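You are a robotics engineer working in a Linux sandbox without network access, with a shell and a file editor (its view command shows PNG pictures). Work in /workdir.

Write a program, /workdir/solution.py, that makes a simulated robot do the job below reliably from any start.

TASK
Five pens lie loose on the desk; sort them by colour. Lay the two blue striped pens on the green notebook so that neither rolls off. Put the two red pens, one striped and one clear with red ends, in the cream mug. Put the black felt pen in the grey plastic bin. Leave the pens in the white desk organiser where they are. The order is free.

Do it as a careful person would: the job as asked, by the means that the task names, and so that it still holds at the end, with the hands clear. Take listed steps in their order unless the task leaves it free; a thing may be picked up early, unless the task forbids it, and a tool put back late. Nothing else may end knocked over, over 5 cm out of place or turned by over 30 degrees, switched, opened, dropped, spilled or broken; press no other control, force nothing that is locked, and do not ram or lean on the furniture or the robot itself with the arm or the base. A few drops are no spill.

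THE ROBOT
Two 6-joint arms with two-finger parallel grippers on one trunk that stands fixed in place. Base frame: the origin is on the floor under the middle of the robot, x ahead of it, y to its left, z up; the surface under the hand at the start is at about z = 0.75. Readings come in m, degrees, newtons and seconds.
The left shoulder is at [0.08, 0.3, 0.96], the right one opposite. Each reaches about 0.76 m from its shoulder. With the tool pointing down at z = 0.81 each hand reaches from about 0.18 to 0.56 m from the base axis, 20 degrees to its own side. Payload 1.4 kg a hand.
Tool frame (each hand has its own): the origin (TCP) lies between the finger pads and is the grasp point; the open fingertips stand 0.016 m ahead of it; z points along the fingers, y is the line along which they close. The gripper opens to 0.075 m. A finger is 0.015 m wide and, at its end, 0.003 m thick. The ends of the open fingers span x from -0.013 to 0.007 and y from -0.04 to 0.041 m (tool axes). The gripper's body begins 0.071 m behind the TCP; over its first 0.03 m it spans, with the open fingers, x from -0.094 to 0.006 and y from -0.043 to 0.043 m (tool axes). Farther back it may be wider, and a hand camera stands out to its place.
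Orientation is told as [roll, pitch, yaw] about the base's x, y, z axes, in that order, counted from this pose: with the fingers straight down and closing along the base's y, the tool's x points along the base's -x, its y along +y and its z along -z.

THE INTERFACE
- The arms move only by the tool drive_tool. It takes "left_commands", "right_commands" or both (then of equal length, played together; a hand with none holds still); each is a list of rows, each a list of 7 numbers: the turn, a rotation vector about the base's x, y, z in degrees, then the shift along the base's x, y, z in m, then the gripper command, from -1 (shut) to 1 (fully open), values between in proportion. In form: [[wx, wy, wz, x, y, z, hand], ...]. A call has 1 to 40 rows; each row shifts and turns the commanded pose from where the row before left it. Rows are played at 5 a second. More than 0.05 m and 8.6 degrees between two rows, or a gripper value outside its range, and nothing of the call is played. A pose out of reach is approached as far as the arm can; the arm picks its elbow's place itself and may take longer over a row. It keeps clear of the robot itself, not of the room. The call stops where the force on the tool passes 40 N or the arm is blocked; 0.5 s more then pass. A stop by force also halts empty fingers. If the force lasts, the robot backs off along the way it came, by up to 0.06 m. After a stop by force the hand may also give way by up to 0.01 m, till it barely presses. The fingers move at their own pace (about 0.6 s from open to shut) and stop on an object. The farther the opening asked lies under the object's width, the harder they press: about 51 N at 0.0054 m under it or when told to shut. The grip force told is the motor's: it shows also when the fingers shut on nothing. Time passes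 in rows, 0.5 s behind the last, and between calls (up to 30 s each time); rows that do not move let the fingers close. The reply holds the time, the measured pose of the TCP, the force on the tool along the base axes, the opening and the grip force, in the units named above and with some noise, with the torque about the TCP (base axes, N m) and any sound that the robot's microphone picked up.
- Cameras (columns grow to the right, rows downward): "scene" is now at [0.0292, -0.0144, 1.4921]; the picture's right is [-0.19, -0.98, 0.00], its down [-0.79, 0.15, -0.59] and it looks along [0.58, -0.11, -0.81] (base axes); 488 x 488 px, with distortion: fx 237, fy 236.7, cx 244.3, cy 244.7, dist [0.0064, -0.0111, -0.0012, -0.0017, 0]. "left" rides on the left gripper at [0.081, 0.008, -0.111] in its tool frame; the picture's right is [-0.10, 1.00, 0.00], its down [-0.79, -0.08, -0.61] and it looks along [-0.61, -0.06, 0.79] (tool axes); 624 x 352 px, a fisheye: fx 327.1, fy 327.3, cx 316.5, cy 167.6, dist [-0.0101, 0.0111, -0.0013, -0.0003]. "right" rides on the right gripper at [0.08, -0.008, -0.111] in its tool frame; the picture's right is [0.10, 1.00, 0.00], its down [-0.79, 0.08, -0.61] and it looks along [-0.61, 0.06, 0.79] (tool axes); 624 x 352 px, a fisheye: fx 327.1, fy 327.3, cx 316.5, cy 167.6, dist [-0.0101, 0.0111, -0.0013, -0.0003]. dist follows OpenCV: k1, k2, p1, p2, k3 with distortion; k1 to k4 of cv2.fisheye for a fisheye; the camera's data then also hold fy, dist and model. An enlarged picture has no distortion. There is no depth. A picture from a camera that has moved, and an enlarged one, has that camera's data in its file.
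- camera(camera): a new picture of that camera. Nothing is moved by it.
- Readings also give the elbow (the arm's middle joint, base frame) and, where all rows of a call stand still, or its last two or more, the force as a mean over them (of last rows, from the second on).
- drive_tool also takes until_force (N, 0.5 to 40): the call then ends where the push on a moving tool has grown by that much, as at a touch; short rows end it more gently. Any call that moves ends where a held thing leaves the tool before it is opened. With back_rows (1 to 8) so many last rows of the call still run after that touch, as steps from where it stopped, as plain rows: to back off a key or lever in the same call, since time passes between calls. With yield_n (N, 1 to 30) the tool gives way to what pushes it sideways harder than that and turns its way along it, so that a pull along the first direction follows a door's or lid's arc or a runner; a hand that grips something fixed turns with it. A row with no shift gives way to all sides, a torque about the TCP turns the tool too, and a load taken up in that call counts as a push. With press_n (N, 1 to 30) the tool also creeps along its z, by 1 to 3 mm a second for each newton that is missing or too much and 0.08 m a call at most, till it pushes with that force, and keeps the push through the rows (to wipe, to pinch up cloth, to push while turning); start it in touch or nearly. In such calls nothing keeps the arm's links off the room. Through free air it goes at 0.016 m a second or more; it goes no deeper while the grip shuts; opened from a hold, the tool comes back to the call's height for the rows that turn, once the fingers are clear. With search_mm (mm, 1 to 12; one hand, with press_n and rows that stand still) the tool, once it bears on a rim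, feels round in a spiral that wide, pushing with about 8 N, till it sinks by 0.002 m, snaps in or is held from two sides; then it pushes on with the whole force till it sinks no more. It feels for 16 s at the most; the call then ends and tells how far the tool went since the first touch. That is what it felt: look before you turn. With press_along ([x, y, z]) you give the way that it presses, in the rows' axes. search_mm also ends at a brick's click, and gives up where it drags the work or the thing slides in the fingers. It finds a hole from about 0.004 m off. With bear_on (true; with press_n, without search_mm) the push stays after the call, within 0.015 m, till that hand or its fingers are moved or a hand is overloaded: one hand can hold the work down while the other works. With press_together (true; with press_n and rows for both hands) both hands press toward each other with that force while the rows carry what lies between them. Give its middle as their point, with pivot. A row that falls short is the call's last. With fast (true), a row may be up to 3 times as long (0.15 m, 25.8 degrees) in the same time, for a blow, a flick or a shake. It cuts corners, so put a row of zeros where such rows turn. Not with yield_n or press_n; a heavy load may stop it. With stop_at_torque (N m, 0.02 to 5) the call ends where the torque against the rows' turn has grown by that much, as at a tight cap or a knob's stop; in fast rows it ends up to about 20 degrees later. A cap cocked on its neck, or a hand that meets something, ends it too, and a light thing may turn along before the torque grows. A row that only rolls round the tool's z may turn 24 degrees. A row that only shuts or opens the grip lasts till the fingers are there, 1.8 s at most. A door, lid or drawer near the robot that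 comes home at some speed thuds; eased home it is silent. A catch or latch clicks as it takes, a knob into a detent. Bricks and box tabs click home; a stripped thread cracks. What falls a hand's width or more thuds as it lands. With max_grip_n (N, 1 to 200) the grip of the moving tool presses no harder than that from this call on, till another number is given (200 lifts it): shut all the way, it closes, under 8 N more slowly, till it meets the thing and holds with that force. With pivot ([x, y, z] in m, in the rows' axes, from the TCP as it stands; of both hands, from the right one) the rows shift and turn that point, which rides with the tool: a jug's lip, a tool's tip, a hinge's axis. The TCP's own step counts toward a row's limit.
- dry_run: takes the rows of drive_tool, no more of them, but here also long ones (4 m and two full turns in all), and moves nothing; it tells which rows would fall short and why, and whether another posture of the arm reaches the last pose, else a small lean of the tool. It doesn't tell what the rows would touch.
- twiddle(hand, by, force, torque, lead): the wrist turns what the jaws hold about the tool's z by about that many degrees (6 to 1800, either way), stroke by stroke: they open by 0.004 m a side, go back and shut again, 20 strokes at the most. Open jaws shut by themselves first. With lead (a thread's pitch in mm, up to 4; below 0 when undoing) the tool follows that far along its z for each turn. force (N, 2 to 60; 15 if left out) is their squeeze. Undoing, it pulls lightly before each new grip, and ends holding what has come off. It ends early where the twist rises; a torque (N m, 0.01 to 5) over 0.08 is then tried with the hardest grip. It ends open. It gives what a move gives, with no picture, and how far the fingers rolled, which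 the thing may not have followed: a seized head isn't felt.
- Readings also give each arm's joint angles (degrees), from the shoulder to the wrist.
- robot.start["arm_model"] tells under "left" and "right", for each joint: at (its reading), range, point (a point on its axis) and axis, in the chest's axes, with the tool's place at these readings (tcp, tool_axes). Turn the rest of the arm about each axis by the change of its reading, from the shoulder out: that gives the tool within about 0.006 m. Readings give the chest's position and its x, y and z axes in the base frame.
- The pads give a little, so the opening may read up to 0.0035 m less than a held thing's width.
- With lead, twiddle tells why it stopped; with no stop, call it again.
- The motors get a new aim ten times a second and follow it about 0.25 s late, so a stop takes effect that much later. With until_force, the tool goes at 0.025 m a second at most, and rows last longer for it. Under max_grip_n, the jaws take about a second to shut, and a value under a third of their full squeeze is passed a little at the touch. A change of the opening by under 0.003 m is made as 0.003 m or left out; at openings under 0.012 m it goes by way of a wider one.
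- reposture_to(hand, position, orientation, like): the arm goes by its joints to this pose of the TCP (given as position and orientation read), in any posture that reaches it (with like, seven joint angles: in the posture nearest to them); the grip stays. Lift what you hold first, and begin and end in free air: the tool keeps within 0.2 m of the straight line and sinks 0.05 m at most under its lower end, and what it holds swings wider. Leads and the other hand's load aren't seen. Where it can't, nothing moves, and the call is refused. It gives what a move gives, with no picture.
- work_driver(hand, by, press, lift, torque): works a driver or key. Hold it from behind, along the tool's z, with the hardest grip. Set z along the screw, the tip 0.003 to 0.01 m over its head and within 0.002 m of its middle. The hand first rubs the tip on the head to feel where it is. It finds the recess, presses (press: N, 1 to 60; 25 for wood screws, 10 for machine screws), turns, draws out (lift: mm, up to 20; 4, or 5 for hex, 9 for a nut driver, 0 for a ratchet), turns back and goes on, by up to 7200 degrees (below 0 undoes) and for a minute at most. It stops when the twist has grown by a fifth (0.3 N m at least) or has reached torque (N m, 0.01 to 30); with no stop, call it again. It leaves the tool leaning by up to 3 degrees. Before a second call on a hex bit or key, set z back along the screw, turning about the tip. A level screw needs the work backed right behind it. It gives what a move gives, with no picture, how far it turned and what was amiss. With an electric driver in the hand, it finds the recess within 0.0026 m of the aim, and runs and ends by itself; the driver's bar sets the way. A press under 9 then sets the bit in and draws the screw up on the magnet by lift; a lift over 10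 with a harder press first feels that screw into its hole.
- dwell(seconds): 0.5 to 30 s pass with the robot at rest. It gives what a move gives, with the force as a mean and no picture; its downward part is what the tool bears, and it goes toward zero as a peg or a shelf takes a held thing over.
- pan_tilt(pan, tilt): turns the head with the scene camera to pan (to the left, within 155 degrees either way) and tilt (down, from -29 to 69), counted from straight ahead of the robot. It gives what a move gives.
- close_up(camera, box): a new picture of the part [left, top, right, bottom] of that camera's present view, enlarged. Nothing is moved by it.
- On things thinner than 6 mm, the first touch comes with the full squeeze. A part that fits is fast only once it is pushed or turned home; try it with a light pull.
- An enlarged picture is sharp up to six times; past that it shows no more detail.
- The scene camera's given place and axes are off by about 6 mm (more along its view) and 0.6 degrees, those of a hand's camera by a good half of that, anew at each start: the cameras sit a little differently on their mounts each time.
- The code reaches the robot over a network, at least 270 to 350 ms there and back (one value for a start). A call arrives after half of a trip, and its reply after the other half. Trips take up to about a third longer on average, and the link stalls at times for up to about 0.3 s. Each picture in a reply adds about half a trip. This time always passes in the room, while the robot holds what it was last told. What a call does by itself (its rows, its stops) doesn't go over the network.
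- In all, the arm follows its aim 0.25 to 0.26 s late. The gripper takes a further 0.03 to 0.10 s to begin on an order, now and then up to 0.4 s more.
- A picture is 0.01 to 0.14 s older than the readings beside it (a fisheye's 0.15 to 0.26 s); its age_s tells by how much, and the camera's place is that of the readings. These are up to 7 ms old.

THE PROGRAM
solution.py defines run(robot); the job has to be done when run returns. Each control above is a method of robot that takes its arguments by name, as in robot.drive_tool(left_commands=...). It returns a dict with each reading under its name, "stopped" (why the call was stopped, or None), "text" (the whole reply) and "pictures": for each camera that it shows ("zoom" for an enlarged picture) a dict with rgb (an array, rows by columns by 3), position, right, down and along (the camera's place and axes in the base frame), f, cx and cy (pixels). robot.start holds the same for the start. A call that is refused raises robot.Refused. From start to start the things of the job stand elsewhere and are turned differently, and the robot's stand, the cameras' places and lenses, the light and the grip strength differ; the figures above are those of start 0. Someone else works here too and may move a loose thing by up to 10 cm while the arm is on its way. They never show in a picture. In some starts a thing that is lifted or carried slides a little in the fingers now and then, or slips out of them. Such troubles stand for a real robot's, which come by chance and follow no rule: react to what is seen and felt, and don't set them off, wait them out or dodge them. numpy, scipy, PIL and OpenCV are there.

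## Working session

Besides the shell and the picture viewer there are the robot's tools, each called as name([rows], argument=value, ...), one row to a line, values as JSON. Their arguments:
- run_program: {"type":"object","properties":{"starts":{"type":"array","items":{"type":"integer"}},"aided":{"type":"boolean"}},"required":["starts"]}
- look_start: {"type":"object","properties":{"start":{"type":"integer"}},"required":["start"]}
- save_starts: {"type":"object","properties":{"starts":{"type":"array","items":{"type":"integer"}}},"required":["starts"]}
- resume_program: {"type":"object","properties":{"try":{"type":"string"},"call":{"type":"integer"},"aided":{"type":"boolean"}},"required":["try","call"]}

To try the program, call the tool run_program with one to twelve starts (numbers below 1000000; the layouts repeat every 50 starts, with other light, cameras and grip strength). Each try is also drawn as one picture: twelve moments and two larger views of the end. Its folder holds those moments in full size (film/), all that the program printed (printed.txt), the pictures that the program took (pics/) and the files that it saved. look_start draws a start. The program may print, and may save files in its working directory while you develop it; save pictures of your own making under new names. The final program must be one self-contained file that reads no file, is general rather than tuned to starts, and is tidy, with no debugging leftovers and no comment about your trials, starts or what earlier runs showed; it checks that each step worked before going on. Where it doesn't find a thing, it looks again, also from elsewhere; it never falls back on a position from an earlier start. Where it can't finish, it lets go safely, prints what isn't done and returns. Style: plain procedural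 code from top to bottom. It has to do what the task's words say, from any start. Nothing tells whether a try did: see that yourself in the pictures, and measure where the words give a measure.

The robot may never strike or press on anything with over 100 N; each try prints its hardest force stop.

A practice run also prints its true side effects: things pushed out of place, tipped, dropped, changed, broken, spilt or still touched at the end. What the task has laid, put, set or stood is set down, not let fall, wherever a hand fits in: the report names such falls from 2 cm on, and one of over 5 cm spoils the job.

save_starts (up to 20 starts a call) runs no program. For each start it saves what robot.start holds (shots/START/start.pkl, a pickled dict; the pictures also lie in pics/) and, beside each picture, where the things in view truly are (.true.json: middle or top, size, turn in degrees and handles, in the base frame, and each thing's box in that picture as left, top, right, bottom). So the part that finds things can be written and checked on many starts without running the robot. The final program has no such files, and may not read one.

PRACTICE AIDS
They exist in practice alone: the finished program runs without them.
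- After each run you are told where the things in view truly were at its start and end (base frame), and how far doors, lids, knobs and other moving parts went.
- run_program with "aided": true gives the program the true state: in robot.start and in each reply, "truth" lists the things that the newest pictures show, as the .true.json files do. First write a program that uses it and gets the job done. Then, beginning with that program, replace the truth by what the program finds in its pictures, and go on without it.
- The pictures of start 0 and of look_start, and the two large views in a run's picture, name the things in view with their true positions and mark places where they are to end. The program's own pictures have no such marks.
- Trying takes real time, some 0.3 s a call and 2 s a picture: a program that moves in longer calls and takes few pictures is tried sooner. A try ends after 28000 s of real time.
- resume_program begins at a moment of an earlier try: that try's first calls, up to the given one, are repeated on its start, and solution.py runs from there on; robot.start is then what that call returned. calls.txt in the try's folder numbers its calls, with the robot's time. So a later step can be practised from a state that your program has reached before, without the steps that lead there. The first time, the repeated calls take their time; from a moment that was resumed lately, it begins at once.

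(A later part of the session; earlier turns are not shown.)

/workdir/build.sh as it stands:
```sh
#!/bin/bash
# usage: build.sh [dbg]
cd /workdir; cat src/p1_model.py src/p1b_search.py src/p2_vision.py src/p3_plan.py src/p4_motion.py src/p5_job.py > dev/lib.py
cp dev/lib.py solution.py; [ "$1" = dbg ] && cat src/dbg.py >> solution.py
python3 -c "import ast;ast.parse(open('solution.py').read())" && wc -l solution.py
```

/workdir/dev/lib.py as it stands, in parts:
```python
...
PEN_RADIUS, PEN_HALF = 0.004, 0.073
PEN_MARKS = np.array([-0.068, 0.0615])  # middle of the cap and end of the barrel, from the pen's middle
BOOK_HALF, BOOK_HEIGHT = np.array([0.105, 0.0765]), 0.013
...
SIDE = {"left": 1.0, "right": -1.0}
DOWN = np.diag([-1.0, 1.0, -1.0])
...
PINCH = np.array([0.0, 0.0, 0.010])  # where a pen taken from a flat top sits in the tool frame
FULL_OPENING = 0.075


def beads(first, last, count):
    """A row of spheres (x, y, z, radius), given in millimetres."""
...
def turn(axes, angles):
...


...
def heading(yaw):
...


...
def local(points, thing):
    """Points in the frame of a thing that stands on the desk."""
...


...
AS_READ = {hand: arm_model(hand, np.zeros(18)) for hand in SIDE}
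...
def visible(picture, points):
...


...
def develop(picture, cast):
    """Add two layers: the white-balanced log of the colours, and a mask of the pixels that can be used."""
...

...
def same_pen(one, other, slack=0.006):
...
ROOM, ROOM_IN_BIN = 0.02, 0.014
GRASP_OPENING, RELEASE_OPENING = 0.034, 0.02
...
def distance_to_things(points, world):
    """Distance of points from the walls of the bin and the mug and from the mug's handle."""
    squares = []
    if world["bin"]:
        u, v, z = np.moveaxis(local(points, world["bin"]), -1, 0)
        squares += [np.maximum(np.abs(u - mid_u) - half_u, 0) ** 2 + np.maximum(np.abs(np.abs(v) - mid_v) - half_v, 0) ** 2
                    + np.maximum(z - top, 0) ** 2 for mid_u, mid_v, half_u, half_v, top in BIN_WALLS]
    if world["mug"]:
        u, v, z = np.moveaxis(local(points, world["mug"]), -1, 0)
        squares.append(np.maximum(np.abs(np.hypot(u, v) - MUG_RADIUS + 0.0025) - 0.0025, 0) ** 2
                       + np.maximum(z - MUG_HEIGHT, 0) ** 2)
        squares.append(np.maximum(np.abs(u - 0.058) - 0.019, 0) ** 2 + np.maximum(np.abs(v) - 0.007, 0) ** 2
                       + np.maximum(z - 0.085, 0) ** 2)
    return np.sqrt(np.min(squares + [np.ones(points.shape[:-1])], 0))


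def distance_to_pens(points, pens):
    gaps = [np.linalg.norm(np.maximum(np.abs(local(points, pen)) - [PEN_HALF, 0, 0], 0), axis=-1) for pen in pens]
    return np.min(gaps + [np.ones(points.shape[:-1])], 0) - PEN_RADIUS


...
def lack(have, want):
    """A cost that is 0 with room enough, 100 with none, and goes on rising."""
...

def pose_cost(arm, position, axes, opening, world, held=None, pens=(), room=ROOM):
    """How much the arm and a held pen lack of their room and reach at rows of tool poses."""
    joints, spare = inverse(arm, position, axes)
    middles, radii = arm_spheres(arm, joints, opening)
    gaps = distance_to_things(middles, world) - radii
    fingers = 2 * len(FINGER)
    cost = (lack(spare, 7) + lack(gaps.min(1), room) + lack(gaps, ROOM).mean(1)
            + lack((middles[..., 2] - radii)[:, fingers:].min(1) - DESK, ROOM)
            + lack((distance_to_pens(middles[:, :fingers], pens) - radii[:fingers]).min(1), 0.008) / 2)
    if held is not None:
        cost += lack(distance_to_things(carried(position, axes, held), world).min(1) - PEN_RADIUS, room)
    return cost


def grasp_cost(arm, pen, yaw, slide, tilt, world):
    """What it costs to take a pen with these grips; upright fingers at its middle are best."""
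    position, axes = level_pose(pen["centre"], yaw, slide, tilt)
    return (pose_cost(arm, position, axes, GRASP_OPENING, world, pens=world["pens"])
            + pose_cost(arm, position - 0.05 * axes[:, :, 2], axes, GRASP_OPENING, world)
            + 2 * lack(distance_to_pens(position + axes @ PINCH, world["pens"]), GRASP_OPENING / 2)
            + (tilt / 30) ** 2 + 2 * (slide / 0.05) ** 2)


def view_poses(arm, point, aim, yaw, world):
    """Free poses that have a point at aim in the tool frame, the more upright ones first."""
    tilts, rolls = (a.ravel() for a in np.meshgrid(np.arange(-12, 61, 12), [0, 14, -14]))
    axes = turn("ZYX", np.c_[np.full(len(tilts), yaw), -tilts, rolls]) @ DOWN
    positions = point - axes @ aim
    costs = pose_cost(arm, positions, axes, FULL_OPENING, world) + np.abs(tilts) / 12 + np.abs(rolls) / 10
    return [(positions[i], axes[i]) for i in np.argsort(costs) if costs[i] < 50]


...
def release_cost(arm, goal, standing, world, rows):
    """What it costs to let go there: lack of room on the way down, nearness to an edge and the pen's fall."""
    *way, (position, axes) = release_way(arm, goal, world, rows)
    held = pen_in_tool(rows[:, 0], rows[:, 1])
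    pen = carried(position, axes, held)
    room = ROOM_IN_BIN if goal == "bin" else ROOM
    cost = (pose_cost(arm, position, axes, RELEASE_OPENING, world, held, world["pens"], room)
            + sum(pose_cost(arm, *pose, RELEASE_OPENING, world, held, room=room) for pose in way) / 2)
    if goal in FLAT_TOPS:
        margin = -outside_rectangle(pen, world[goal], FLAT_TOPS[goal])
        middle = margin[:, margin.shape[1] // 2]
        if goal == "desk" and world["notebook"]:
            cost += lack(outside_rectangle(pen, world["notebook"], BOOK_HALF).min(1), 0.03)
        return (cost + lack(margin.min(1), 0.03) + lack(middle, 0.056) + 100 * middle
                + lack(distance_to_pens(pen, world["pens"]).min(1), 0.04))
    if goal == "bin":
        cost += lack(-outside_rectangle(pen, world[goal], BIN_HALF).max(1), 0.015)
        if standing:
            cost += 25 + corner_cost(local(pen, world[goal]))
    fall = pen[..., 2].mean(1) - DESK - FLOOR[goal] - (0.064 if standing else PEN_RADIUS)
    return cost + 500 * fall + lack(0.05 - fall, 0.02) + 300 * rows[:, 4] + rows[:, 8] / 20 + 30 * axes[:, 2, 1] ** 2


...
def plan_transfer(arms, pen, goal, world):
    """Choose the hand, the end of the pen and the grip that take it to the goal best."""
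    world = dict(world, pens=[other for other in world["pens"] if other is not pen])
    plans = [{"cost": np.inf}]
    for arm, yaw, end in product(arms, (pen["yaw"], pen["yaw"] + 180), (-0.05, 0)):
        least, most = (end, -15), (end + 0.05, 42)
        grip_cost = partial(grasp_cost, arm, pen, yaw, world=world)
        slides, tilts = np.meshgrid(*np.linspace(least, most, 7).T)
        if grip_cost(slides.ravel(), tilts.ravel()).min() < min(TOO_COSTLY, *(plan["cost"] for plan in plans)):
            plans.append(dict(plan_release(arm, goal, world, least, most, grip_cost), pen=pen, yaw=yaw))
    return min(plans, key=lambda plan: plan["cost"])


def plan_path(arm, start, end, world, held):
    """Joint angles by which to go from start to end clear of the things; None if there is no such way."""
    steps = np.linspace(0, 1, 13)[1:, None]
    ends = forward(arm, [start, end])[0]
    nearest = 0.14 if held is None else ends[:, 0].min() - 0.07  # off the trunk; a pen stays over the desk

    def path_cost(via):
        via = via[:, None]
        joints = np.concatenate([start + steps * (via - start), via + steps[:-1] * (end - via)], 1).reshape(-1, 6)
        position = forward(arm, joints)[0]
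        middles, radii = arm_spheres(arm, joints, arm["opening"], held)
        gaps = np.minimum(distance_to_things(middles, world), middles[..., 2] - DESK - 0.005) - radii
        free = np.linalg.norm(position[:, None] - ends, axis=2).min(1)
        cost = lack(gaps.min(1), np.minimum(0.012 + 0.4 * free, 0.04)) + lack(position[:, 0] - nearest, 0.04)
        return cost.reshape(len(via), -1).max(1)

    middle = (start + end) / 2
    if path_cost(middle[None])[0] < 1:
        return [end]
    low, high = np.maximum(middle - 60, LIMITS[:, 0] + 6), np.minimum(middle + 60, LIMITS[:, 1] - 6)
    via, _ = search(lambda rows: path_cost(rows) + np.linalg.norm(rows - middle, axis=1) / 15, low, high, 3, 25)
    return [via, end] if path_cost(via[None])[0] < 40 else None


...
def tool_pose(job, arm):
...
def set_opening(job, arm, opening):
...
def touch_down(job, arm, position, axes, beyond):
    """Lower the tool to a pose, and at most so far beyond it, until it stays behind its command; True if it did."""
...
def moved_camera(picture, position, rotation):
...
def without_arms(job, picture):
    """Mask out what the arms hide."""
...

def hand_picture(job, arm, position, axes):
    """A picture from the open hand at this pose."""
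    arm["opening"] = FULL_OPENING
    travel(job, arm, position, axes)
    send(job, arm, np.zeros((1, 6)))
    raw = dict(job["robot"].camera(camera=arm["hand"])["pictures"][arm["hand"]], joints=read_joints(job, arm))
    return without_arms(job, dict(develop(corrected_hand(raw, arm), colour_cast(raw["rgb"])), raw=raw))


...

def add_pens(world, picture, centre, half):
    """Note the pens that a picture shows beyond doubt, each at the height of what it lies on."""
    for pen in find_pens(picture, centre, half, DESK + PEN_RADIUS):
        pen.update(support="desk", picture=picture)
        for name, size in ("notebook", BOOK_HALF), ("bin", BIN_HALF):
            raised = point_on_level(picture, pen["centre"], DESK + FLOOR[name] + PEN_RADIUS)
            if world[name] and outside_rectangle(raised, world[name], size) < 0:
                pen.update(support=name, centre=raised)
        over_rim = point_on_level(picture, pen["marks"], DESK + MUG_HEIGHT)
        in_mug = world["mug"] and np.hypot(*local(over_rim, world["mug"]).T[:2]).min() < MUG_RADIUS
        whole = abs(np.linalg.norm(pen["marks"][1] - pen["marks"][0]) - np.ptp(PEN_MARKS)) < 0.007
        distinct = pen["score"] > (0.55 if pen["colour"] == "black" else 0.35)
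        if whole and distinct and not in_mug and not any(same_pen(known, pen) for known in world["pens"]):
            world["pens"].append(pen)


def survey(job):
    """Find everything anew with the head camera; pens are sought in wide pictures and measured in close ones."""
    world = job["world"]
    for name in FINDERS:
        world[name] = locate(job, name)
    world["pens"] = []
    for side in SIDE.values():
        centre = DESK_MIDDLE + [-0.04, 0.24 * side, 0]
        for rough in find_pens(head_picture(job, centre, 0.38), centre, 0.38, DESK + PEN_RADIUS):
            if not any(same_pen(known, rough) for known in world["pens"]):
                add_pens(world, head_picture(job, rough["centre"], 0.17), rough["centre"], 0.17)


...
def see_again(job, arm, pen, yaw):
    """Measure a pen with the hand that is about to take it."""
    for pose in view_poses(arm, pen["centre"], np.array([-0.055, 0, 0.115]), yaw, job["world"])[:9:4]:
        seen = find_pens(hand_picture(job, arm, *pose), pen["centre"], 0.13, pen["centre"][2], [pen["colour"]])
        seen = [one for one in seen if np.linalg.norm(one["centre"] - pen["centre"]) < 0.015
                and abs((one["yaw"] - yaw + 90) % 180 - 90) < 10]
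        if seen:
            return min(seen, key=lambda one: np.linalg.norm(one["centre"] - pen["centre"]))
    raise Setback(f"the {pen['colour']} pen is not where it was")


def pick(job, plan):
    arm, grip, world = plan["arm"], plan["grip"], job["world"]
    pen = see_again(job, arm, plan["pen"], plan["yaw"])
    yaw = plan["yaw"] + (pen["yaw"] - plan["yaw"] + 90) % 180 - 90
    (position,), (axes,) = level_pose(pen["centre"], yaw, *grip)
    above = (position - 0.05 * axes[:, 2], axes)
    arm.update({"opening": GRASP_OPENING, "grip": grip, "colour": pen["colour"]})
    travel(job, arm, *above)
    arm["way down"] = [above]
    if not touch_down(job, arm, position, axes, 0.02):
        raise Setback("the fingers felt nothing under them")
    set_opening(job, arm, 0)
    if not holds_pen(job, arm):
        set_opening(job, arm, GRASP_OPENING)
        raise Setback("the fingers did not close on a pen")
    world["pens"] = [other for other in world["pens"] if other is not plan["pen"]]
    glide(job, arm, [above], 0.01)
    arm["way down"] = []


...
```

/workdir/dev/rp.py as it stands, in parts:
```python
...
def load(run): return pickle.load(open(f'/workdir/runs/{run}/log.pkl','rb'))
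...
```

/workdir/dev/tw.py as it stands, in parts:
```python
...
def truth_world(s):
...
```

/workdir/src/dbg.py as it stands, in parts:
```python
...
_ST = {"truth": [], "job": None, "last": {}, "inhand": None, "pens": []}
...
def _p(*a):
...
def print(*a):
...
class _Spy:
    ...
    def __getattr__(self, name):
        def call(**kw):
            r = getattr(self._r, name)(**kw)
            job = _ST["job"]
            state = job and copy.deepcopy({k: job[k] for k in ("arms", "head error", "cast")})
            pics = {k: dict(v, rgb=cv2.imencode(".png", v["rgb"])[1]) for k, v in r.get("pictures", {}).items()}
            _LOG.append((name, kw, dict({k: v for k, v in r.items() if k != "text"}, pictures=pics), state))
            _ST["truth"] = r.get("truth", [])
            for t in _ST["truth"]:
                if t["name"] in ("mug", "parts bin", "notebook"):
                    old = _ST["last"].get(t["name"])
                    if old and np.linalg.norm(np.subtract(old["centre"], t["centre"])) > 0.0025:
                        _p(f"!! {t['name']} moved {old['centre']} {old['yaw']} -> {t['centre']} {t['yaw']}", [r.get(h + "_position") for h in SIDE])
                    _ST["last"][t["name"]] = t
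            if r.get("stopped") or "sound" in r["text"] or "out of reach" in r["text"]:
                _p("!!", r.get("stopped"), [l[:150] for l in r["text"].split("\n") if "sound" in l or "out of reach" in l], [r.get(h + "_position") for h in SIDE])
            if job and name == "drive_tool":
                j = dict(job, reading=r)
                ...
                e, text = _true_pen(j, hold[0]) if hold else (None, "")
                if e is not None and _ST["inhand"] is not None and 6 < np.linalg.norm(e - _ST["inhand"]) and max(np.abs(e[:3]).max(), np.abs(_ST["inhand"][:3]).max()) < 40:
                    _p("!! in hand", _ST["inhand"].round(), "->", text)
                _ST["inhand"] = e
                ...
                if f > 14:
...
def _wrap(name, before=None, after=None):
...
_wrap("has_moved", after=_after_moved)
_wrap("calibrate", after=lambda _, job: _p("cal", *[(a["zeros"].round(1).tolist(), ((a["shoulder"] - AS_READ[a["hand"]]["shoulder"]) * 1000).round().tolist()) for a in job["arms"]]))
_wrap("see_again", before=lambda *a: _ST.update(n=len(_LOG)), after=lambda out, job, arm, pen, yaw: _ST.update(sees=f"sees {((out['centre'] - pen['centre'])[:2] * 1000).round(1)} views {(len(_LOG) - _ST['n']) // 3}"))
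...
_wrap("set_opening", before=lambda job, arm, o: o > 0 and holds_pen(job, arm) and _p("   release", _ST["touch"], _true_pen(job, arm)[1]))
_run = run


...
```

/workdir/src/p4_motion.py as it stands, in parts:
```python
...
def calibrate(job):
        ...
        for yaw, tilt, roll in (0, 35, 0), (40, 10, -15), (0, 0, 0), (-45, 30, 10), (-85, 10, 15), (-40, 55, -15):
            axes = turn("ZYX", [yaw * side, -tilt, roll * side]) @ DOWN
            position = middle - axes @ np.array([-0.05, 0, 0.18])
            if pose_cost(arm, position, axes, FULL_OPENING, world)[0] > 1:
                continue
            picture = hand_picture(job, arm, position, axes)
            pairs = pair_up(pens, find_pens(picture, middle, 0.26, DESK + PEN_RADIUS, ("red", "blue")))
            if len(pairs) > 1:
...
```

```bash
cd /workdir && python3 - <<'E'
def sub(p,pairs):
    s=open(p).read()
    for a,b in pairs:
        assert s.count(a)==1,(p,a,s.count(a))
        s=s.replace(a,b)
    open(p,'w').write(s)
sub('src/p1_model.py',[("FULL_OPENING = 0.075\n","FULL_OPENING = 0.075\nTRUNK_FRONT, TRUNK_TOP = 0.155, 0.865\nREACH = 0.68  # from a shoulder, for a pen on the desk\n")])
sub('src/p3_plan.py',[
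('''    """Distance of points from the walls of the bin and the mug and from the mug's handle."""
    squares = []
''','''    """Distance of points from the trunk, the walls of the bin and the mug, and the mug's handle."""
    squares = [np.maximum(points[..., 0] - TRUNK_FRONT, 0) ** 2 + np.maximum(points[..., 2] - TRUNK_TOP, 0) ** 2]
'''),
("np.sqrt(np.min(squares + [np.ones(points.shape[:-1])], 0))","np.sqrt(np.min(squares, 0))"),
('''def distance_to_pens(points, pens):
    gaps = [np.linalg.norm(np.maximum(np.abs(local(points, pen)) - [PEN_HALF, 0, 0], 0), axis=-1) for pen in pens]
    return np.min(gaps + [np.ones(points.shape[:-1])], 0) - PEN_RADIUS
''','''def distance_to_flat_things(points, things):
    """Distance of points from these pens and notebooks."""
    gaps = [np.ones(points.shape[:-1])]
    for thing in things:
        core = [PEN_HALF, 0, 0] if "colour" in thing else np.r_[BOOK_HALF, BOOK_HEIGHT] - PEN_RADIUS
        gaps.append(np.linalg.norm(np.maximum(np.abs(local(points, thing)) - core, 0), axis=-1))
    return np.min(gaps, 0) - PEN_RADIUS


def other_pens(pen, world):
    return [other for other in world["pens"] if other is not pen]


def flat_neighbours(pen, world):
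    """The low things on which a finger could land beside this pen."""
    return other_pens(pen, world) + ([world["notebook"]] if world["notebook"] and pen["support"] == "desk" else [])
'''),
("held=None, pens=(), room=ROOM)","held=None, flat_things=(), room=ROOM)"),
("lack((distance_to_pens(middles[:, :fingers], pens) - radii[:fingers]).min(1), 0.008) / 2)","lack((distance_to_flat_things(middles[:, :fingers], flat_things) - radii[:fingers]).min(1), 0.008) / 6)"),
('''    return (pose_cost(arm, position, axes, GRASP_OPENING, world, pens=world["pens"])
''','''    beside = flat_neighbours(pen, world)
    return (pose_cost(arm, position, axes, GRASP_OPENING, world, flat_things=beside)
'''),
('''distance_to_pens(position + axes @ PINCH, world["pens"])''','''distance_to_flat_things(position + axes @ PINCH, beside)'''),
('''def view_poses(''','''def straddle(pinch, across, beside):
    """The opening and the sideways shift that put each fingertip in the middle of the free strip beside a pen."""
    offsets = np.linspace(0.006, GRASP_OPENING / 2, 23)
    tips = pinch + np.multiply.outer(np.outer([1, -1], offsets + 0.003), across)
    one, other = offsets[np.minimum(distance_to_flat_things(tips, beside), offsets - PEN_RADIUS).argmax(1)]
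    return one + other, across * (one - other) / 2


def view_poses('''),
('''lack(distance_to_pens(pen, world["pens"]).min(1), 0.04))''','''lack(distance_to_flat_things(pen, world["pens"]).min(1), 0.04))'''),
('''    world = dict(world, pens=[other for other in world["pens"] if other is not pen])
''','''    world = dict(world, pens=other_pens(pen, world))
'''),
('''(-0.05, 0)):
        least, most = (end, -15), (end + 0.05, 42)
''','''(-0.058, 0)):
        least, most = (end, -22), (end + 0.058, 42)
'''),
('''    nearest = 0.14 if held is None else ends[:, 0].min() - 0.07  # off the trunk; a pen stays over the desk
''','''    nearest = 0.14 if held is None else ends[:, 0].min() - 0.07  # off the head's mast; a pen stays over the desk
'''),
])
sub('src/p4_motion.py',[
('''def hand_picture(job, arm, position, axes):
    """A picture from the open hand at this pose."""
    arm["opening"] = FULL_OPENING
''','''def hand_picture(job, arm, position, axes, opening=FULL_OPENING):
    """A picture from the empty hand at this pose."""
    arm["opening"] = opening
'''),
('''def add_pens(world''','''def is_new(pen, world):
    """Whether a sighting is within the arms' reach and not of a pen that is known already."""
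    near = any(np.hypot(*(pen["centre"] - arm["shoulder"])[:2]) < REACH for arm in AS_READ.values())
    return near and not any(same_pen(known, pen) for known in world["pens"])


def add_pens(world'''),
('''(0.55 if pen["colour"] == "black" else 0.35)
        if whole and distinct and not in_mug and not any(same_pen(known, pen) for known in world["pens"]):''','''(0.6 if pen["colour"] == "black" else 0.35)
        if whole and distinct and not in_mug and is_new(pen, world):'''),
('''            if not any(same_pen(known, rough) for known in world["pens"]):''','''            if is_new(rough, world):'''),
])
sub('src/p5_job.py',[
('''    """Measure a pen with the hand that is about to take it."""
    for pose in view_poses(arm, pen["centre"], np.array([-0.055, 0, 0.115]), yaw, job["world"])[:9:4]:
''','''    """Measure a pen with the hand that is about to take it: from just above, or else from higher up."""
    close, high = (view_poses(arm, pen["centre"], aim, yaw, job["world"]) for aim in ([-0.037, 0, 0.062], [-0.06, 0, 0.115]))
    for pose in close[:1] + high[:5:4]:
'''),
('''    above = (position - 0.05 * axes[:, 2], axes)
    arm.update({"opening": GRASP_OPENING, "grip"''','''    opening, shift = straddle(position + axes @ PINCH, axes[:, 1], flat_neighbours(plan["pen"], world))
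    above = (position + shift - 0.05 * axes[:, 2], axes)
    arm.update({"opening": opening, "grip"'''),
("if not touch_down(job, arm, position, axes, 0.02):","if not touch_down(job, arm, position + shift, axes, 0.02):"),
('''        set_opening(job, arm, GRASP_OPENING)
''','''        set_opening(job, arm, job["reading"][arm["hand"] + "_grip_width"] + 0.013)
'''),
('''[other for other in world["pens"] if other is not plan["pen"]]''','''other_pens(plan["pen"], world)'''),
('''dict(world, pens=[other for other in world["pens"] if other is not pen])''','''dict(world, pens=other_pens(pen, world))'''),
])
E
bash build.sh dbg
cat > dev/t24.py <<'E'
import sys,pickle; sys.path.insert(0,'dev')
import lib
from lib import *
from tw import truth_world
st=pickle.load(open('shots/0/start.pkl','rb'))
def views(w,arm,VIEWS,aim,opening):
    h=arm['hand']; raw=st['pictures'][h]; job={'reading':st}; p0,a0=tool_pose(job,arm)
    middle=np.median([p['centre'] for p in w['pens']],0); side=SIDE[h]; out=''
    for yaw,tilt,roll in VIEWS:
        axes=turn("ZYX",[yaw*side,-tilt,roll*side])@DOWN; position=middle-axes@np.array(aim)
        if pose_cost(arm,position,axes,FULL_OPENING,w)[0]>1: out+='-'; continue
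        R=axes@a0.T; pic=develop(moved_camera(raw,position+R@(np.array(raw['position'])-p0),R),0)
        rd={h+'_position':position,h+'_orientation':Rotation.from_matrix(axes@DOWN).as_euler('xyz',degrees=True),h+'_grip_width':0}
        pic=without_arms({'arms':[dict(arm,opening=opening)],'reading':rd},pic)
        pic['clear'][:12]=0
        out+=str(sum(visible(pic,(p['centre']+np.outer(PEN_MARKS,heading(p['yaw'])))[None]).all() for p in w['pens'] if p['colour']!='black'))
    return out
V=[(0,35,0),(40,10,-15),(0,0,0),(-45,30,10),(-85,10,15),(-40,55,-15)]
for aim,op in (([-.05,0,.18],.075),([-.07,0,.18],0),([-.085,0,.18],0),([-.1,0,.18],0),([-.075,0,.21],0)):
    print(aim,op,' '.join('/'.join(views(truth_world(s),a,V,aim,op) for a in AS_READ.values()) for s in (1,2,4,3,6,18,0,8,12)))
E
python3 dev/t24.py
```

```text
1371 solution.py
[-0.05, 0, 0.18] 0.075 -2333-/-2333- -2333-/-2333- -2333-/-2333- 42333-/42333- 42333-/42333- 42333-/42333- 42-334/423334 423334/42-334 423334/42-334
[-0.07, 0, 0.18] 0 -24-3-/-24-3- -24-3-/-24-3- -24-3-/-24-3- 42423-/42423- 42423-/42423- 42423-/42423- 42-23-/42423- 42423-/42-23- 42423-/42-23-
[-0.085, 0, 0.18] 0 -24-3-/-24-3- -24-3-/-24-3- -24-3-/-24-3- -2423-/-2423- -2423-/-2423- -2423-/-2423- -2423-/-2423- -2423-/-2-23- -2423-/-2-23-
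[-0.1, 0, 0.18] 0 -34-4-/-34-4- -34-4-/-34-4- -34-4-/-34-4- -3424-/-3424- -3424-/-3424- -3424-/-3424- -3424-/-3424- -3424-/-3-24- -3424-/-3424-
[-0.075, 0, 0.21] 0 -34-3-/-34-3- -34-3-/-34-3- -34-3-/-34-3- 43423-/43-23- 43423-/43-23- 43-23-/43423- 43-23-/43-234 434234/43-234 43-234/43-234
```

```bash
cd /workdir/dev && export OMP_NUM_THREADS=1; python3 t15.py 0 1 2 3 4 5 6 7 8 9 > o1.txt & python3 t15.py 10 11 12 13 14 15 16 17 18 19 > o2.txt; wait; cat o1.txt o2.txt
```

```text
 0  | r c   1 com  -1 inc  0 room 18/14 q [ 24.  71.  44.  36.  -7. -14.] grip  10  29 y  0 39s
 1  | l c   0 com  -1 inc  0 room 17/14 q [-27.  73.  37.  62.  -9. -65.] grip   5  12 y  0 37s
 2  | r c   0 com  -1 inc  0 room 15/20 q [  25.   69.   47.   60.    3. -111.] grip   1  -4 y  0 36s
 3  | r c   5 com   1 inc  2 room 14/14 q [ 21.  79.  34.  24.  -0. -11.] grip -45  41 y  0 38s
 4  | l c  11 com  11 inc  9 room 15/18 q [-28.  79.  34.  18.  -5.  -9.] grip -58  40 y  0 38s
 5  | l c   1 com  -1 inc  0 room 17/14 q [-30.  67.  51.  37.  12.  26.] grip   8  28 y  0 36s
 6  | l c   1 com  -1 inc  0 room 15/14 q [-23.  74.  36.  55. -20. -65.] grip  10  25 y  0 37s
 7  | r c  17 com  25 inc 21 room 14/19 q [24. 79. 34.  8.  7.  9.] grip -54  38 y  0 37s
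 8  | r c   2 com  -1 inc  0 room 14/14 q [25. 77. 35. 37. 20. 40.] grip  12  36 y  0 39s
 9  | r c   3 com  -1 inc  0 room 14/14 q [29. 76. 36. 40. 11. 35.] grip -37  30 y  0 35s
10  | r c   1 com  -1 inc  0 room 17/14 q [ 26.  75.  36.  48. -20. -49.] grip   8  29 y  0 39s
11  | r c   2 com   1 inc  1 room 14/14 q [26. 76. 35. 34. -2. -4.] grip   3  33 y  0 37s
12  | l c  47 com  83 inc 80 room 14/13 q [-34.  62.  78. -54.  55.   7.] grip -58   3 y  0 36s
13  | r c  26 com  31 inc 27 room 13/14 q [24. 71. 37. 41. 19. 85.] grip -38  -9 y  0 38s
14  | r c   3 com  -1 inc  0 room 14/14 q [21. 76. 35. 39. 17. 43.] grip  13  33 y  0 38s
15  | r c   4 com  -1 inc  0 room 14/14 q [ 23.  77.  35.  29.  -7. -18.] grip -46  39 y  0 36s
16  | r c   1 com  -1 inc  0 room 18/14 q [ 26.  76.  36.  37.  -6. -11.] grip  12  32 y  0 36s
17  | l c   0 com  -1 inc  0 room 18/14 q [-26.  62.  60.  40.   8.  25.] grip  10  20 y  0 19s
18  | r c   1 com  -1 inc  0 room 17/14 q [20. 74. 36. 55. 17. 59.] grip  10  22 y  0 36s
19  | r c   2 com  -1 inc  0 room 17/14 q [ 30.  76.  35.  35. -12. -22.] grip  12  35 y  0 36s
```

```bash
cd /workdir && cat > dev/ed.py <<'E'
def sub(p,pairs):
    s=open(p).read()
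    for a,b in pairs:
        assert s.count(a)==1,(p,a,s.count(a))
        s=s.replace(a,b)
    open(p,'w').write(s)
E
python3 - <<'E'
import sys; sys.path.insert(0,'dev')
from ed import sub
sub('src/p4_motion.py',[
('''            axes = turn("ZYX", [yaw * side, -tilt, roll * side]) @ DOWN
            position = middle - axes @ np.array([-0.05, 0, 0.18])
            if pose_cost(arm, position, axes, FULL_OPENING, world)[0] > 1:
                continue
            picture = hand_picture(job, arm, position, axes)
''','''            axes = turn("ZYX", [[yaw * side, ease - tilt, roll * side] for ease in (0, 8, -8, 16, -16, 24)]) @ DOWN
            positions = middle - axes @ [-0.055, 0, 0.19]
            free = np.flatnonzero(pose_cost(arm, positions, axes, FULL_OPENING, world) < 1)
            if not len(free):
                continue
            picture = hand_picture(job, arm, positions[free[0]], axes[free[0]])
''')])
sub('src/dbg.py',[('_run = run\n','''_wrap("pair_up", after=lambda out, *a: _ST.update(pairs=_ST.get("pairs", "") + str(len(out))))
_run = run
'''),('_p("cal", ','_p("cal", _ST.get("pairs"), '),
(''' and 6 < np.linalg.norm(e - _ST["inhand"])''',''' and 8 < np.linalg.norm(e - _ST["inhand"])'''),
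])
E
bash build.sh dbg
```

```text
1373 solution.py
```

run_program(starts=[62,63,57], aided=true)

```text
start 62: the program ran to its end; ended at 771 s after 418 calls; force stops 0; side effects: none; picture: runs/011_start62/film.png
truly, at the start (base frame, m): clear gel pen middle [0.417, 0.15, 0.754], turned -90.0 degrees; mug middle [0.587, 0.333, 0.797], turned 108.0 degrees; striped ballpoint pen middle [0.417, 0.09, 0.754], turned -90.0 degrees; felt pen middle [0.417, 0.03, 0.754], turned -90.0 degrees; parts bin middle [0.722, -0.034, 0.812], turned 60.0 degrees; striped ballpoint pen middle [0.417, -0.03, 0.754], turned -90.0 degrees; notebook middle [0.456, -0.295, 0.756], turned 15.0 degrees; striped ballpoint pen middle [0.417, -0.09, 0.754], turned -90.0 degrees; new sealing strip middle [0.6, -0.3, 0.754], turned -90.0 degrees; new sealing strip length middle [0.6, -0.258, 0.753], turned to 0.0 degrees (shut 0.0, open 50.0); new sealing strip length middle [0.6, -0.342, 0.753], turned to 0.0 degrees (shut 0.0, open 50.0); new sealing strip length middle [0.6, -0.216, 0.753], turned to -0.0 degrees (shut 0.0, open 50.0); new sealing strip length middle [0.6, -0.384, 0.753], turned to -0.0 degrees (shut 0.0, open 50.0); new sealing strip length middle [0.6, -0.174, 0.753], turned to -0.0 degrees (shut 0.0, open 50.0); new sealing strip length middle [0.6, -0.426, 0.753], turned to -0.0 degrees (shut 0.0, open 50.0); steel screw dish middle [0.662, -0.215, 0.76], turned -90.0 degrees
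truly, at the end (base frame, m): clear gel pen middle [0.605, 0.323, 0.82], turned -8.0 degrees; mug middle [0.587, 0.333, 0.797], turned 108.0 degrees; striped ballpoint pen middle [0.597, 0.315, 0.829], turned -117.0 degrees; felt pen middle [0.665, 0.065, 0.825], turned -70.0 degrees; parts bin middle [0.722, -0.034, 0.813], turned 60.0 degrees; striped ballpoint pen middle [0.482, -0.294, 0.767], turned -176.0 degrees; notebook middle [0.456, -0.295, 0.756], turned 15.0 degrees; striped ballpoint pen middle [0.437, -0.303, 0.767], turned -176.0 degrees; new sealing strip length middle [0.6, -0.426, 0.753], turned to -0.0 degrees (shut 0.0, open 50.0); new foam gasket middle [0.602, -0.63, 0.753], turned -90.0 degrees; new sealing strip length middle [0.6, -0.384, 0.753], turned to -0.0 degrees (shut 0.0, open 50.0)
truly, parts that move: new sealing strip length turns from 0 (shut) to 50 (open) degrees: 0 at the start, 0 to 0 on the way, 0 at the end; new sealing strip length turns from 0 (shut) to 50 (open) degrees: 0 at the start, 0 to 0 on the way, 0 at the end; new sealing strip length turns from 0 (shut) to 50 (open) degrees: -0 at the start, -0 to -0 on the way, -0 at the end; new sealing strip length turns from 0 (shut) to 50 (open) degrees: -0 at the start, -0 to -0 on the way, -0 at the end; new sealing strip length turns from 0 (shut) to 50 (open) degrees: -0 at the start, -0 to -0 on the way, -0 at the end; new sealing strip length turns from 0 (shut) to 50 (open) degrees: -0 at the start, -0 to -0 on the way, -0 at the end; rubber sealing strip length turns from 0 (shut) to 50 (open) degrees: -0 at the start, -0 to -0 on the way, -0 at the end; rubber sealing strip length turns from 0 (shut) to 50 (open) degrees: 0 at the start, 0 to 0 on the way, 0 at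 the end
Setback: stopped in row 8 (left hand): the held thing left the tool; the commanded pose is now the measured one
All five pens are sorted.

start 63: the program ran to its end; ended at 670 s after 311 calls; force stops 0; side effects: none; picture: runs/011_start63/film.png
truly, at the start (base frame, m): clear gel pen middle [0.317, 0.15, 0.754], turned -90.0 degrees; mug middle [0.509, 0.243, 0.797], turned -56.0 degrees; striped ballpoint pen middle [0.317, 0.09, 0.754], turned -90.0 degrees; felt pen middle [0.317, 0.03, 0.754], turned -90.0 degrees; parts bin middle [0.632, -0.04, 0.812], turned 81.0 degrees; striped ballpoint pen middle [0.317, -0.03, 0.754], turned -90.0 degrees; notebook middle [0.343, -0.401, 0.756], turned -72.0 degrees; striped ballpoint pen middle [0.317, -0.09, 0.754], turned -90.0 degrees; new sealing strip middle [0.5, -0.3, 0.754], turned -90.0 degrees; new sealing strip length middle [0.5, -0.258, 0.753], turned to 0.0 degrees (shut 0.0, open 50.0); new sealing strip length middle [0.5, -0.342, 0.753], turned to 0.0 degrees (shut 0.0, open 50.0); new sealing strip length middle [0.5, -0.216, 0.753], turned to -0.0 degrees (shut 0.0, open 50.0); new sealing strip length middle [0.5, -0.384, 0.753], turned to -0.0 degrees (shut 0.0, open 50.0); new sealing strip length middle [0.5, -0.174, 0.753], turned to -0.0 degrees (shut 0.0, open 50.0); new sealing strip length middle [0.5, -0.426, 0.753], turned to -0.0 degrees (shut 0.0, open 50.0); steel screw dish middle [0.562, -0.215, 0.76], turned -90.0 degrees
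truly, at the end (base frame, m): clear gel pen middle [0.505, 0.238, 0.824], turned -175.0 degrees; mug middle [0.509, 0.243, 0.797], turned -56.0 degrees; striped ballpoint pen middle [0.507, 0.267, 0.819], turned -63.0 degrees; felt pen middle [0.65, -0.039, 0.758], turned -78.0 degrees; parts bin middle [0.632, -0.04, 0.813], turned 81.0 degrees; striped ballpoint pen middle [0.344, -0.43, 0.767], turned -79.0 degrees; notebook middle [0.343, -0.401, 0.756], turned -72.0 degrees; striped ballpoint pen middle [0.336, -0.384, 0.767], turned -79.0 degrees; new sealing strip length middle [0.5, -0.426, 0.753], turned to -0.0 degrees (shut 0.0, open 50.0); new foam gasket middle [0.502, -0.63, 0.753], turned -90.0 degrees; new sealing strip length middle [0.5, -0.384, 0.753], turned to -0.0 degrees (shut 0.0, open 50.0); new sealing strip length middle [0.5, -0.342, 0.753], turned to 0.0 degrees (shut 0.0, open 50.0); pink mouse rear side button middle [0.549, 0.655, 0.772], slid to -0.0 (shut 0.0, open 0.001); pink mouse front side button middle [0.551, 0.669, 0.771], slid to -0.0 (shut 0.0, open 0.001); new sealing strip middle [0.5, -0.3, 0.754], turned -90.0 degrees; round mouse mat middle [0.567, 0.618, 0.751], turned -90.0 degrees
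truly, parts that move: new sealing strip length turns from 0 (shut) to 50 (open) degrees: 0 at the start, 0 to 0 on the way, 0 at the end; new sealing strip length turns from 0 (shut) to 50 (open) degrees: 0 at the start, 0 to 0 on the way, 0 at the end; new sealing strip length turns from 0 (shut) to 50 (open) degrees: -0 at the start, -0 to -0 on the way, -0 at the end; new sealing strip length turns from 0 (shut) to 50 (open) degrees: -0 at the start, -0 to -0 on the way, -0 at the end; new sealing strip length turns from 0 (shut) to 50 (open) degrees: -0 at the start, -0 to -0 on the way, -0 at the end; new sealing strip length turns from 0 (shut) to 50 (open) degrees: -0 at the start, -0 to -0 on the way, -0 at the end; pink mouse left button slides from 0 (shut) to 1 (open) mm: -0 at the start, -0 to -0 on the way, -0 at the end; rubber sealing strip length turns from 0 (shut) to 50 (open) degrees: 0.2 at the start, 0.2 to 0.2 on the way, 0.2 at the end
Setback: the red pen is not where it was
All five pens are sorted.

start 57: the program ran to its end; ended at 1288 s after 772 calls; force stops 0; side effects: none; picture: runs/011_start57/film.png
truly, at the start (base frame, m): clear gel pen middle [0.417, 0.15, 0.754], turned -90.0 degrees; mug middle [0.685, 0.247, 0.797], turned -90.0 degrees; striped ballpoint pen middle [0.417, 0.09, 0.754], turned -90.0 degrees; felt pen middle [0.417, 0.03, 0.754], turned -90.0 degrees; parts bin middle [0.649, -0.033, 0.812], turned 105.0 degrees; striped ballpoint pen middle [0.417, -0.03, 0.754], turned -90.0 degrees; notebook middle [0.406, -0.249, 0.756], turned 7.0 degrees; striped ballpoint pen middle [0.417, -0.09, 0.754], turned -90.0 degrees; new sealing strip middle [0.6, -0.3, 0.754], turned -90.0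 degrees; new sealing strip length middle [0.6, -0.258, 0.753], turned to 0.0 degrees (shut 0.0, open 50.0); new sealing strip length middle [0.6, -0.342, 0.753], turned to 0.0 degrees (shut 0.0, open 50.0); new sealing strip length middle [0.6, -0.216, 0.753], turned to -0.0 degrees (shut 0.0, open 50.0); new sealing strip length middle [0.6, -0.384, 0.753], turned to -0.0 degrees (shut 0.0, open 50.0); new sealing strip length middle [0.6, -0.174, 0.753], turned to -0.0 degrees (shut 0.0, open 50.0); new sealing strip length middle [0.6, -0.426, 0.753], turned to -0.0 degrees (shut 0.0, open 50.0); steel screw dish middle [0.662, -0.215, 0.76], turned -90.0 degrees
truly, at the end (base frame, m): clear gel pen middle [0.702, 0.28, 0.825], turned -63.0 degrees; mug middle [0.685, 0.247, 0.797], turned -90.0 degrees; striped ballpoint pen middle [0.699, 0.265, 0.819], turned -36.0 degrees; felt pen middle [0.671, -0.024, 0.758], turned -54.0 degrees; parts bin middle [0.649, -0.033, 0.813], turned 105.0 degrees; striped ballpoint pen middle [0.45, -0.069, 0.754], turned 90.0 degrees; notebook middle [0.406, -0.249, 0.756], turned 7.0 degrees; striped ballpoint pen middle [0.417, -0.077, 0.754], turned -90.0 degrees; new sealing strip length middle [0.6, -0.426, 0.753], turned to -0.0 degrees (shut 0.0, open 50.0); new foam gasket middle [0.602, -0.63, 0.753], turned -90.0 degrees; new sealing strip length middle [0.6, -0.384, 0.753], turned to -0.0 degrees (shut 0.0, open 50.0)
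truly, parts that move: new sealing strip length turns from 0 (shut) to 50 (open) degrees: 0 at the start, 0 to 0 on the way, 0 at the end; new sealing strip length turns from 0 (shut) to 50 (open) degrees: 0 at the start, 0 to 0 on the way, 0 at the end; new sealing strip length turns from 0 (shut) to 50 (open) degrees: -0 at the start, -0 to -0 on the way, -0 at the end; new sealing strip length turns from 0 (shut) to 50 (open) degrees: -0 at the start, -0 to -0 on the way, -0 at the end; new sealing strip length turns from 0 (shut) to 50 (open) degrees: -0 at the start, -0 to -0 on the way, -0 at the end; new sealing strip length turns from 0 (shut) to 50 (open) degrees: -0 at the start, -0 to -0 on the way, -0 at the end; rubber sealing strip length turns from 0 (shut) to 50 (open) degrees: -0 at the start, -0 to -0 on the way, -0 at the end; rubber sealing strip length turns from 0 (shut) to 50 (open) degrees: 0 at the start, 0 to 0 on the way, 0 at the end
Setback: the fingers did not close on a pen
Setback: the blue pen is not where it was
Setback: the fingers did not close on a pen
Setback: the blue pen is not where it was
Setback: the blue pen is not where it was
Setback: the blue pen is not where it was
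Not done: a blue pen was not found
```

```bash
cd /workdir && for s in 62 63; do echo "== $s"; grep -v survey runs/011_start$s/dbg.txt | cut -c1-200; done; echo; cut -c1-250 runs/011_start57/dbg.txt | sed -E 's/ not \[.*bin [^y]*y[-0-9]+ [0-9.]+//' | grep -v -e 'not arrived' -e 'moved?'
```

```text
== 62
[55] cal 414220433331 ([0.0, 0.2, 0.7, -0.3, -0.2, 0.5], [3.0, -1.0, 1.0]) ([0.0, -1.0, 1.3, -0.2, -0.1, -0.5], [5.0, 1.0, -1.0])
[65] plan blue notebook right 0 [0. 0.] cost 6 com [ 0.44  -0.3    0.767] [ -7.  38. 102.  39.   0. -78.]
[81]    picked sees [-2.8  1.7] views 1 touch True 3 err [ 1. -0. -3.] tool [-1. -0.  3.] tilt 88/88 z 0.786 foot 0.779 w 0.007
[86]    moved? False weight 94/126 ratio 0.87
[97]    release touch True 3 err [ 1. -4. -1.] tool [-4.  1.  1.] tilt 88/90 z 0.769 foot 0.762 w 0.0069
[109] !! elsewhere ['blue pen']
[157] plan red mug left 0 [-0.038  0.475] cost 5 com [0.592 0.319 0.828] [-13.  42. 107. -34.  60.  22.]
[174]    picked sees [-0.5  0.3] views 1 touch True 1 err [-1. -0. -1.] tool [ 1. -0.  1.] tilt 88/88 z 0.79 foot 0.783 w 0.0069
[179]    moved? False weight 35/71 ratio 1.04
[192]    release touch True 0 err [ 1. -0.  1.] tool [-1. -1. -0.] tilt 167/12 z 0.829 foot 0.757 w 0.0069
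[204] !! elsewhere ['blue pen']
[252] plan red mug left 0 [-0.038  0.565] cost 5 com [0.592 0.319 0.828] [-12.  41. 109. -38.  56.  19.]
[270]    picked sees [-0.3 -0.6] views 1 touch True 1 err [-3.  1. -1.] tool [3. 1. 1.] tilt 88/89 z 0.788 foot 0.781 w 0.0069
[271] !! stopped in row 8 (left hand): the held thing left the tool; the commanded pose is now the measured one [] [[0.5398, 0.1268, 0.8711], [0.2345, -0.5244, 0.9594]]
[271] Setback: stopped in row 8 (left hand): the held thing left the tool; the commanded pose is now the measured one
[286] !! not arrived
[286] plan blue notebook right 0 [-0.  0.] cost 6 com [ 0.483 -0.29   0.767] [ -5.  46.  88.  46.   0. -80.]
[302]    picked sees [-1.5  1.7] views 1 touch True 4 err [-1. -0. -4.] tool [ 0. -0.  4.] tilt 88/88 z 0.784 foot 0.777 w 0.0069
[306]    moved? False weight 99/117 ratio 0.86
[317]    release touch True 2 err [ 0. -4. -1.] tool [-4. -0.  1.] tilt 90/90 z 0.768 foot 0.763 w 0.0069
[329] plan red mug left 4 [-0.038  6.158] cost 5 com [0.594 0.314 0.828] [  4.  40. 128. -71.  -9.  -2.]
[344]    picked sees [ 0.6 -0.3] views 1 touch True 3 err [-0.  0. -3.] tool [0. 0. 3.] tilt 89/89 z 0.793 foot 0.786 w 0.0065
[347]    moved? False weight 68/71 ratio 1.07
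[360]    release touch True -1 err [2. 0. 2.] tool [-2.  1.  2.] tilt 168/12 z 0.829 foot 0.757 w 0.0065
[371] plan black bin left 0 [-0.058  2.155] cost 47 com [0.67  0.052 0.84 ] [-34.  62.  79. -52.  55.   8.]
[390]    picked sees [-0.8 -1.8] views 1 touch True 4 err [-1.  2. -4.] tool [1. 2. 4.] tilt 89/89 z 0.792 foot 0.787 w 0.0068
[393]    moved? False weight 113/202 ratio 1.00
[405]    release touch False -10 err [2. 2. 1.] tool [-1.  1.  2.] tilt 171/9 z 0.831 foot 0.758 w 0.0068
[417] All five pens are sorted.
== 63
[54] cal 014233024233 ([-0.0, -0.7, 0.8, 0.9, -0.7, 2.3], [7.0, 1.0, -1.0]) ([0.1, -0.6, 1.2, -0.9, -0.5, -0.9], [2.0, 0.0, 0.0])
[61] plan blue notebook right 0 [ 0.    -0.001] cost 6 com [ 0.334 -0.385  0.767] [-14.  29. 119.  33.   1.  26.]
[78]    picked sees [-0.8  0.6] views 1 touch True 1 err [ 4.  0. -0.] tool [-4.  0.  0.] tilt 89/89 z 0.794 foot 0.788 w 0.0071
[83]    moved? False weight 94/121 ratio 0.94
[94]    release touch True 3 err [ 3.  0. -3.] tool [-3. -1.  3.] tilt 90/90 z 0.767 foot 0.763 w 0.0071
[105] plan blue notebook right 0 [0.    0.007] cost 6 com [ 0.344 -0.429  0.767] [-21.  33. 112.  35.   1.  32.]
[124]    picked sees [-0.5  0.3] views 1 touch True 1 err [ 0.  0. -1.] tool [-0.  0.  1.] tilt 89/89 z 0.792 foot 0.785 w 0.0071
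[128]    moved? False weight 104/119 ratio 0.93
[139]    release touch True 3 err [-1. -2. -3.] tool [ 2. -1.  3.] tilt 90/90 z 0.767 foot 0.763 w 0.0071
[150] plan red mug left 0 [-0.038  0.382] cost 5 com [0.5   0.253 0.828] [ 14.  36. 107.  14. -76. -70.]
[166]    picked sees [-0.8 -0.6] views 1 touch True 1 err [ 3.  0. -1.] tool [-3.  0.  1.] tilt 89/89 z 0.794 foot 0.788 w 0.0071
[170]    moved? False weight 81/86 ratio 1.00
[183]    release touch True -3 err [1. 1. 4.] tool [-3.  1. -2.] tilt 167/12 z 0.829 foot 0.757 w 0.0071
[194] plan red mug left 0 [-0.038  0.475] cost 5 com [0.501 0.254 0.828] [ 11.  28. 136. -52. -57. -21.]
[203] Setback: the red pen is not where it was
[217] !! not arrived
[217] plan red mug left 0 [-0.038  0.352] cost 5 com [0.502 0.261 0.828] [-22.  27. 137. -54.  54.  16.]
[233]    picked sees [-0.8 -1.5] views 1 touch True 1 err [ 3.  0. -2.] tool [-3.  0.  2.] tilt 88/88 z 0.792 foot 0.785 w 0.0068
[237]    moved? False weight 14/81 ratio 1.02
[251]    release touch True -2 err [1. 2. 3.] tool [-4.  1.  2.] tilt 167/12 z 0.829 foot 0.757 w 0.0068
[264] plan black bin right 0 [-0.058 38.037] cost 13 com [ 0.647 -0.035  0.773] [ 23.  78.  34.  16.  -4. -10.]
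[281]    picked sees [-0.2  0.9] views 1 touch True 5 err [ 3. -2. -4.] tool [ 1. -1.  5.] tilt 89/89 z 0.779 foot 0.773 w 0.0068
[284]    moved? False weight 162/176 ratio 0.98
[298]    release touch False 3 err [-2. -4. -3.] tool [ 4. -4. -0.] tilt 101/76 z 0.772 foot 0.754 w 0.0068
[310] All five pens are sorted.

[18] survey t=9  blu/d(407,-84,-1,0.5) blu/d(407,-25,-0,0.5) bla/d(407,34,-0,0.8) red/d(407,93,-0,0.7) red/d(407,153,-0,0.5)
[56] cal 424330423230 ([0.1, -0.1, 0.8, -3.5, -0.4, 1.7], [-10.0, -1.0, 4.0]) ([0.0, -0.6, 1.3, 2.0, 0.3, -2.5], [14.0, -2.0, -2.0])
[66] survey t=107  blu/d(418,-89,-1,0.5) blu/d(417,-30,-0,0.5) bla/d(417,30,-0,0.8) red/d(417,90,-0,0.7) red/d(417,149,-0,0.5)
[66] plan blue notebook right -1 [0.    1.922] cost 6 com [ 0.43  -0.245  0.767] [  3.  35. 106.  35.  -2. -74.]
[79] Setback: the fingers did not close on a pen
[93] survey t=156  blu/d(452,-75,-1,0.5) red/d(417,90,-0,0.7) red/d(417,149,-0,0.5) bla/d(417,30,-0,0.8)
[93] !! elsewhere ['blue pen']
[141] survey t=235  blu/d(452,-75,-1,0.5) red/d(417,90,-0,0.7) red/d(417,149,-0,0.5) bla/d(417,30,-0,0.8)
[141] plan blue notebook right -1 [ 0.011 15.87 ] cost 6 com [ 0.387 -0.254  0.767] [ 12.  25. 122.  28. -16. -80.]
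[150] Setback: the blue pen is not where it was
[165] survey t=263  blu/d(452,-75,-1,0.5) red/d(417,90,-0,0.7) red/d(417,149,-0,0.5) bla/d(417,30,-0,0.9)
[165] !! elsewhere ['blue pen']
[213] survey t=344  blu/d(452,-75,-1,0.5) red/d(417,90,-0,0.7) red/d(417,149,-0,0.5) bla/d(417,30,-0,0.9)
[213] plan red mug left 0 [-0.038  0.46 ] cost 5 com [0.686 0.265 0.828] [-15.  60.  73. -19.  54.  15.]
[229]    picked sees [-1.8 -0.7] views 1 touch True 3 err [-0.  0. -3.] tool [0. 0. 3.] tilt 88/88 z 0.787 foot 0.78 w 0.007
[248]    release touch True -0 err [-2. -2.  1.] tool [-0.  0. -3.] tilt 166/13 z 0.829 foot 0.757 w 0.0069
[259] survey t=429  blu/d(452,-75,-1,0.5) red/d(417,90,-0,0.7) bla/d(417,30,-0,0.8)
[259] !! elsewhere ['blue pen']
[307] survey t=509  blu/d(452,-75,-1,0.5) red/d(417,90,-0,0.7) bla/d(417,30,-0,0.8)
[307] plan blue notebook right -1 [ 0.011 15.858] cost 6 com [ 0.43  -0.244  0.767] [ 12.  33. 109.  35. -16. -84.]
[325] Setback: the fingers did not close on a pen
[340] survey t=558  red/d(417,90,-0,0.7) bla/d(417,30,-0,0.8)
[340] !! elsewhere ['blue pen']
[388] survey t=637  red/d(417,90,-0,0.7) bla/d(417,30,-0,0.8) blu/d(448,-68,-0,0.5)
[388] plan blue notebook right 0 [ 0.011 15.283] cost 6 com [ 0.431 -0.252  0.767] [  6.  32. 110.  32.  15.  81.]
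[397] Setback: the blue pen is not where it was
[410] survey t=666  red/d(417,90,-0,0.7) bla/d(417,30,-0,0.8)
[410] !! elsewhere ['blue pen']
[458] survey t=745  red/d(417,90,-0,0.7) bla/d(417,30,-0,0.8) blu/d(449,-68,-0,0.5)
[458] plan red mug left 0 [-0.038  0.371] cost 5 com [0.687 0.263 0.828] [-12.  55.  86. -32.  36.   7.]
[471]    picked sees [-0.5 -1. ] views 1 touch True 4 err [-1.  1. -4.] tool [1. 0. 4.] tilt 88/88 z 0.783 foot 0.777 w 0.007
[485]    release touch True -0 err [-1. -1.  1.] tool [-1. -1. -2.] tilt 168/12 z 0.829 foot 0.757 w 0.007
[495] survey t=820  bla/d(417,30,-0,0.9)
[495] !! elsewhere ['blue pen']
[543] survey t=899  bla/d(417,30,-0,0.9) blu/d(449,-69,-1,0.5)
[543] plan blue notebook right -1 [ 0.011 15.587] cost 6 com [ 0.387 -0.255  0.767] [  6.  25. 122.  28.  15.  85.]
[552] Setback: the blue pen is not where it was
[564] survey t=927  bla/d(417,30,-0,0.9)
[564] !! elsewhere ['blue pen']
[612] survey t=1006  bla/d(417,30,-0,0.9) blu/d(449,-68,-1,0.5)
[612] plan blue notebook right -1 [ 0.011 15.508] cost 6 com [ 0.386 -0.254  0.767] [ 11.  27. 119.  35. -15. -99.]
[621] Setback: the blue pen is not where it was
[634] survey t=1034  bla/d(417,30,-0,0.9)
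[634] !! elsewhere ['blue pen']
[682] survey t=1112  bla/d(417,30,-0,0.9) blu/d(449,-68,-0,0.5)
[682] plan black bin right 0 [-0.051 38.446] cost 15 com [ 0.672 -0.023  0.777] [24. 79. 34.  9.  8. 10.]
[697]    picked sees [-0.3  0.3] views 1 touch True 6 err [-1. -2. -7.] tool [ 5. -2.  5.] tilt 89/89 z 0.775 foot 0.77 w 0.0067
[712]    release touch True 8 err [-6. -3. -6.] tool [ 9.  1. -2.] tilt 106/72 z 0.778 foot 0.754 w 0.0067
[714] !! force 18
[723] survey t=1208  
[723] !! elsewhere ['blue pen']
[771] survey t=1288  
[771] Not done: a blue pen was not found
```

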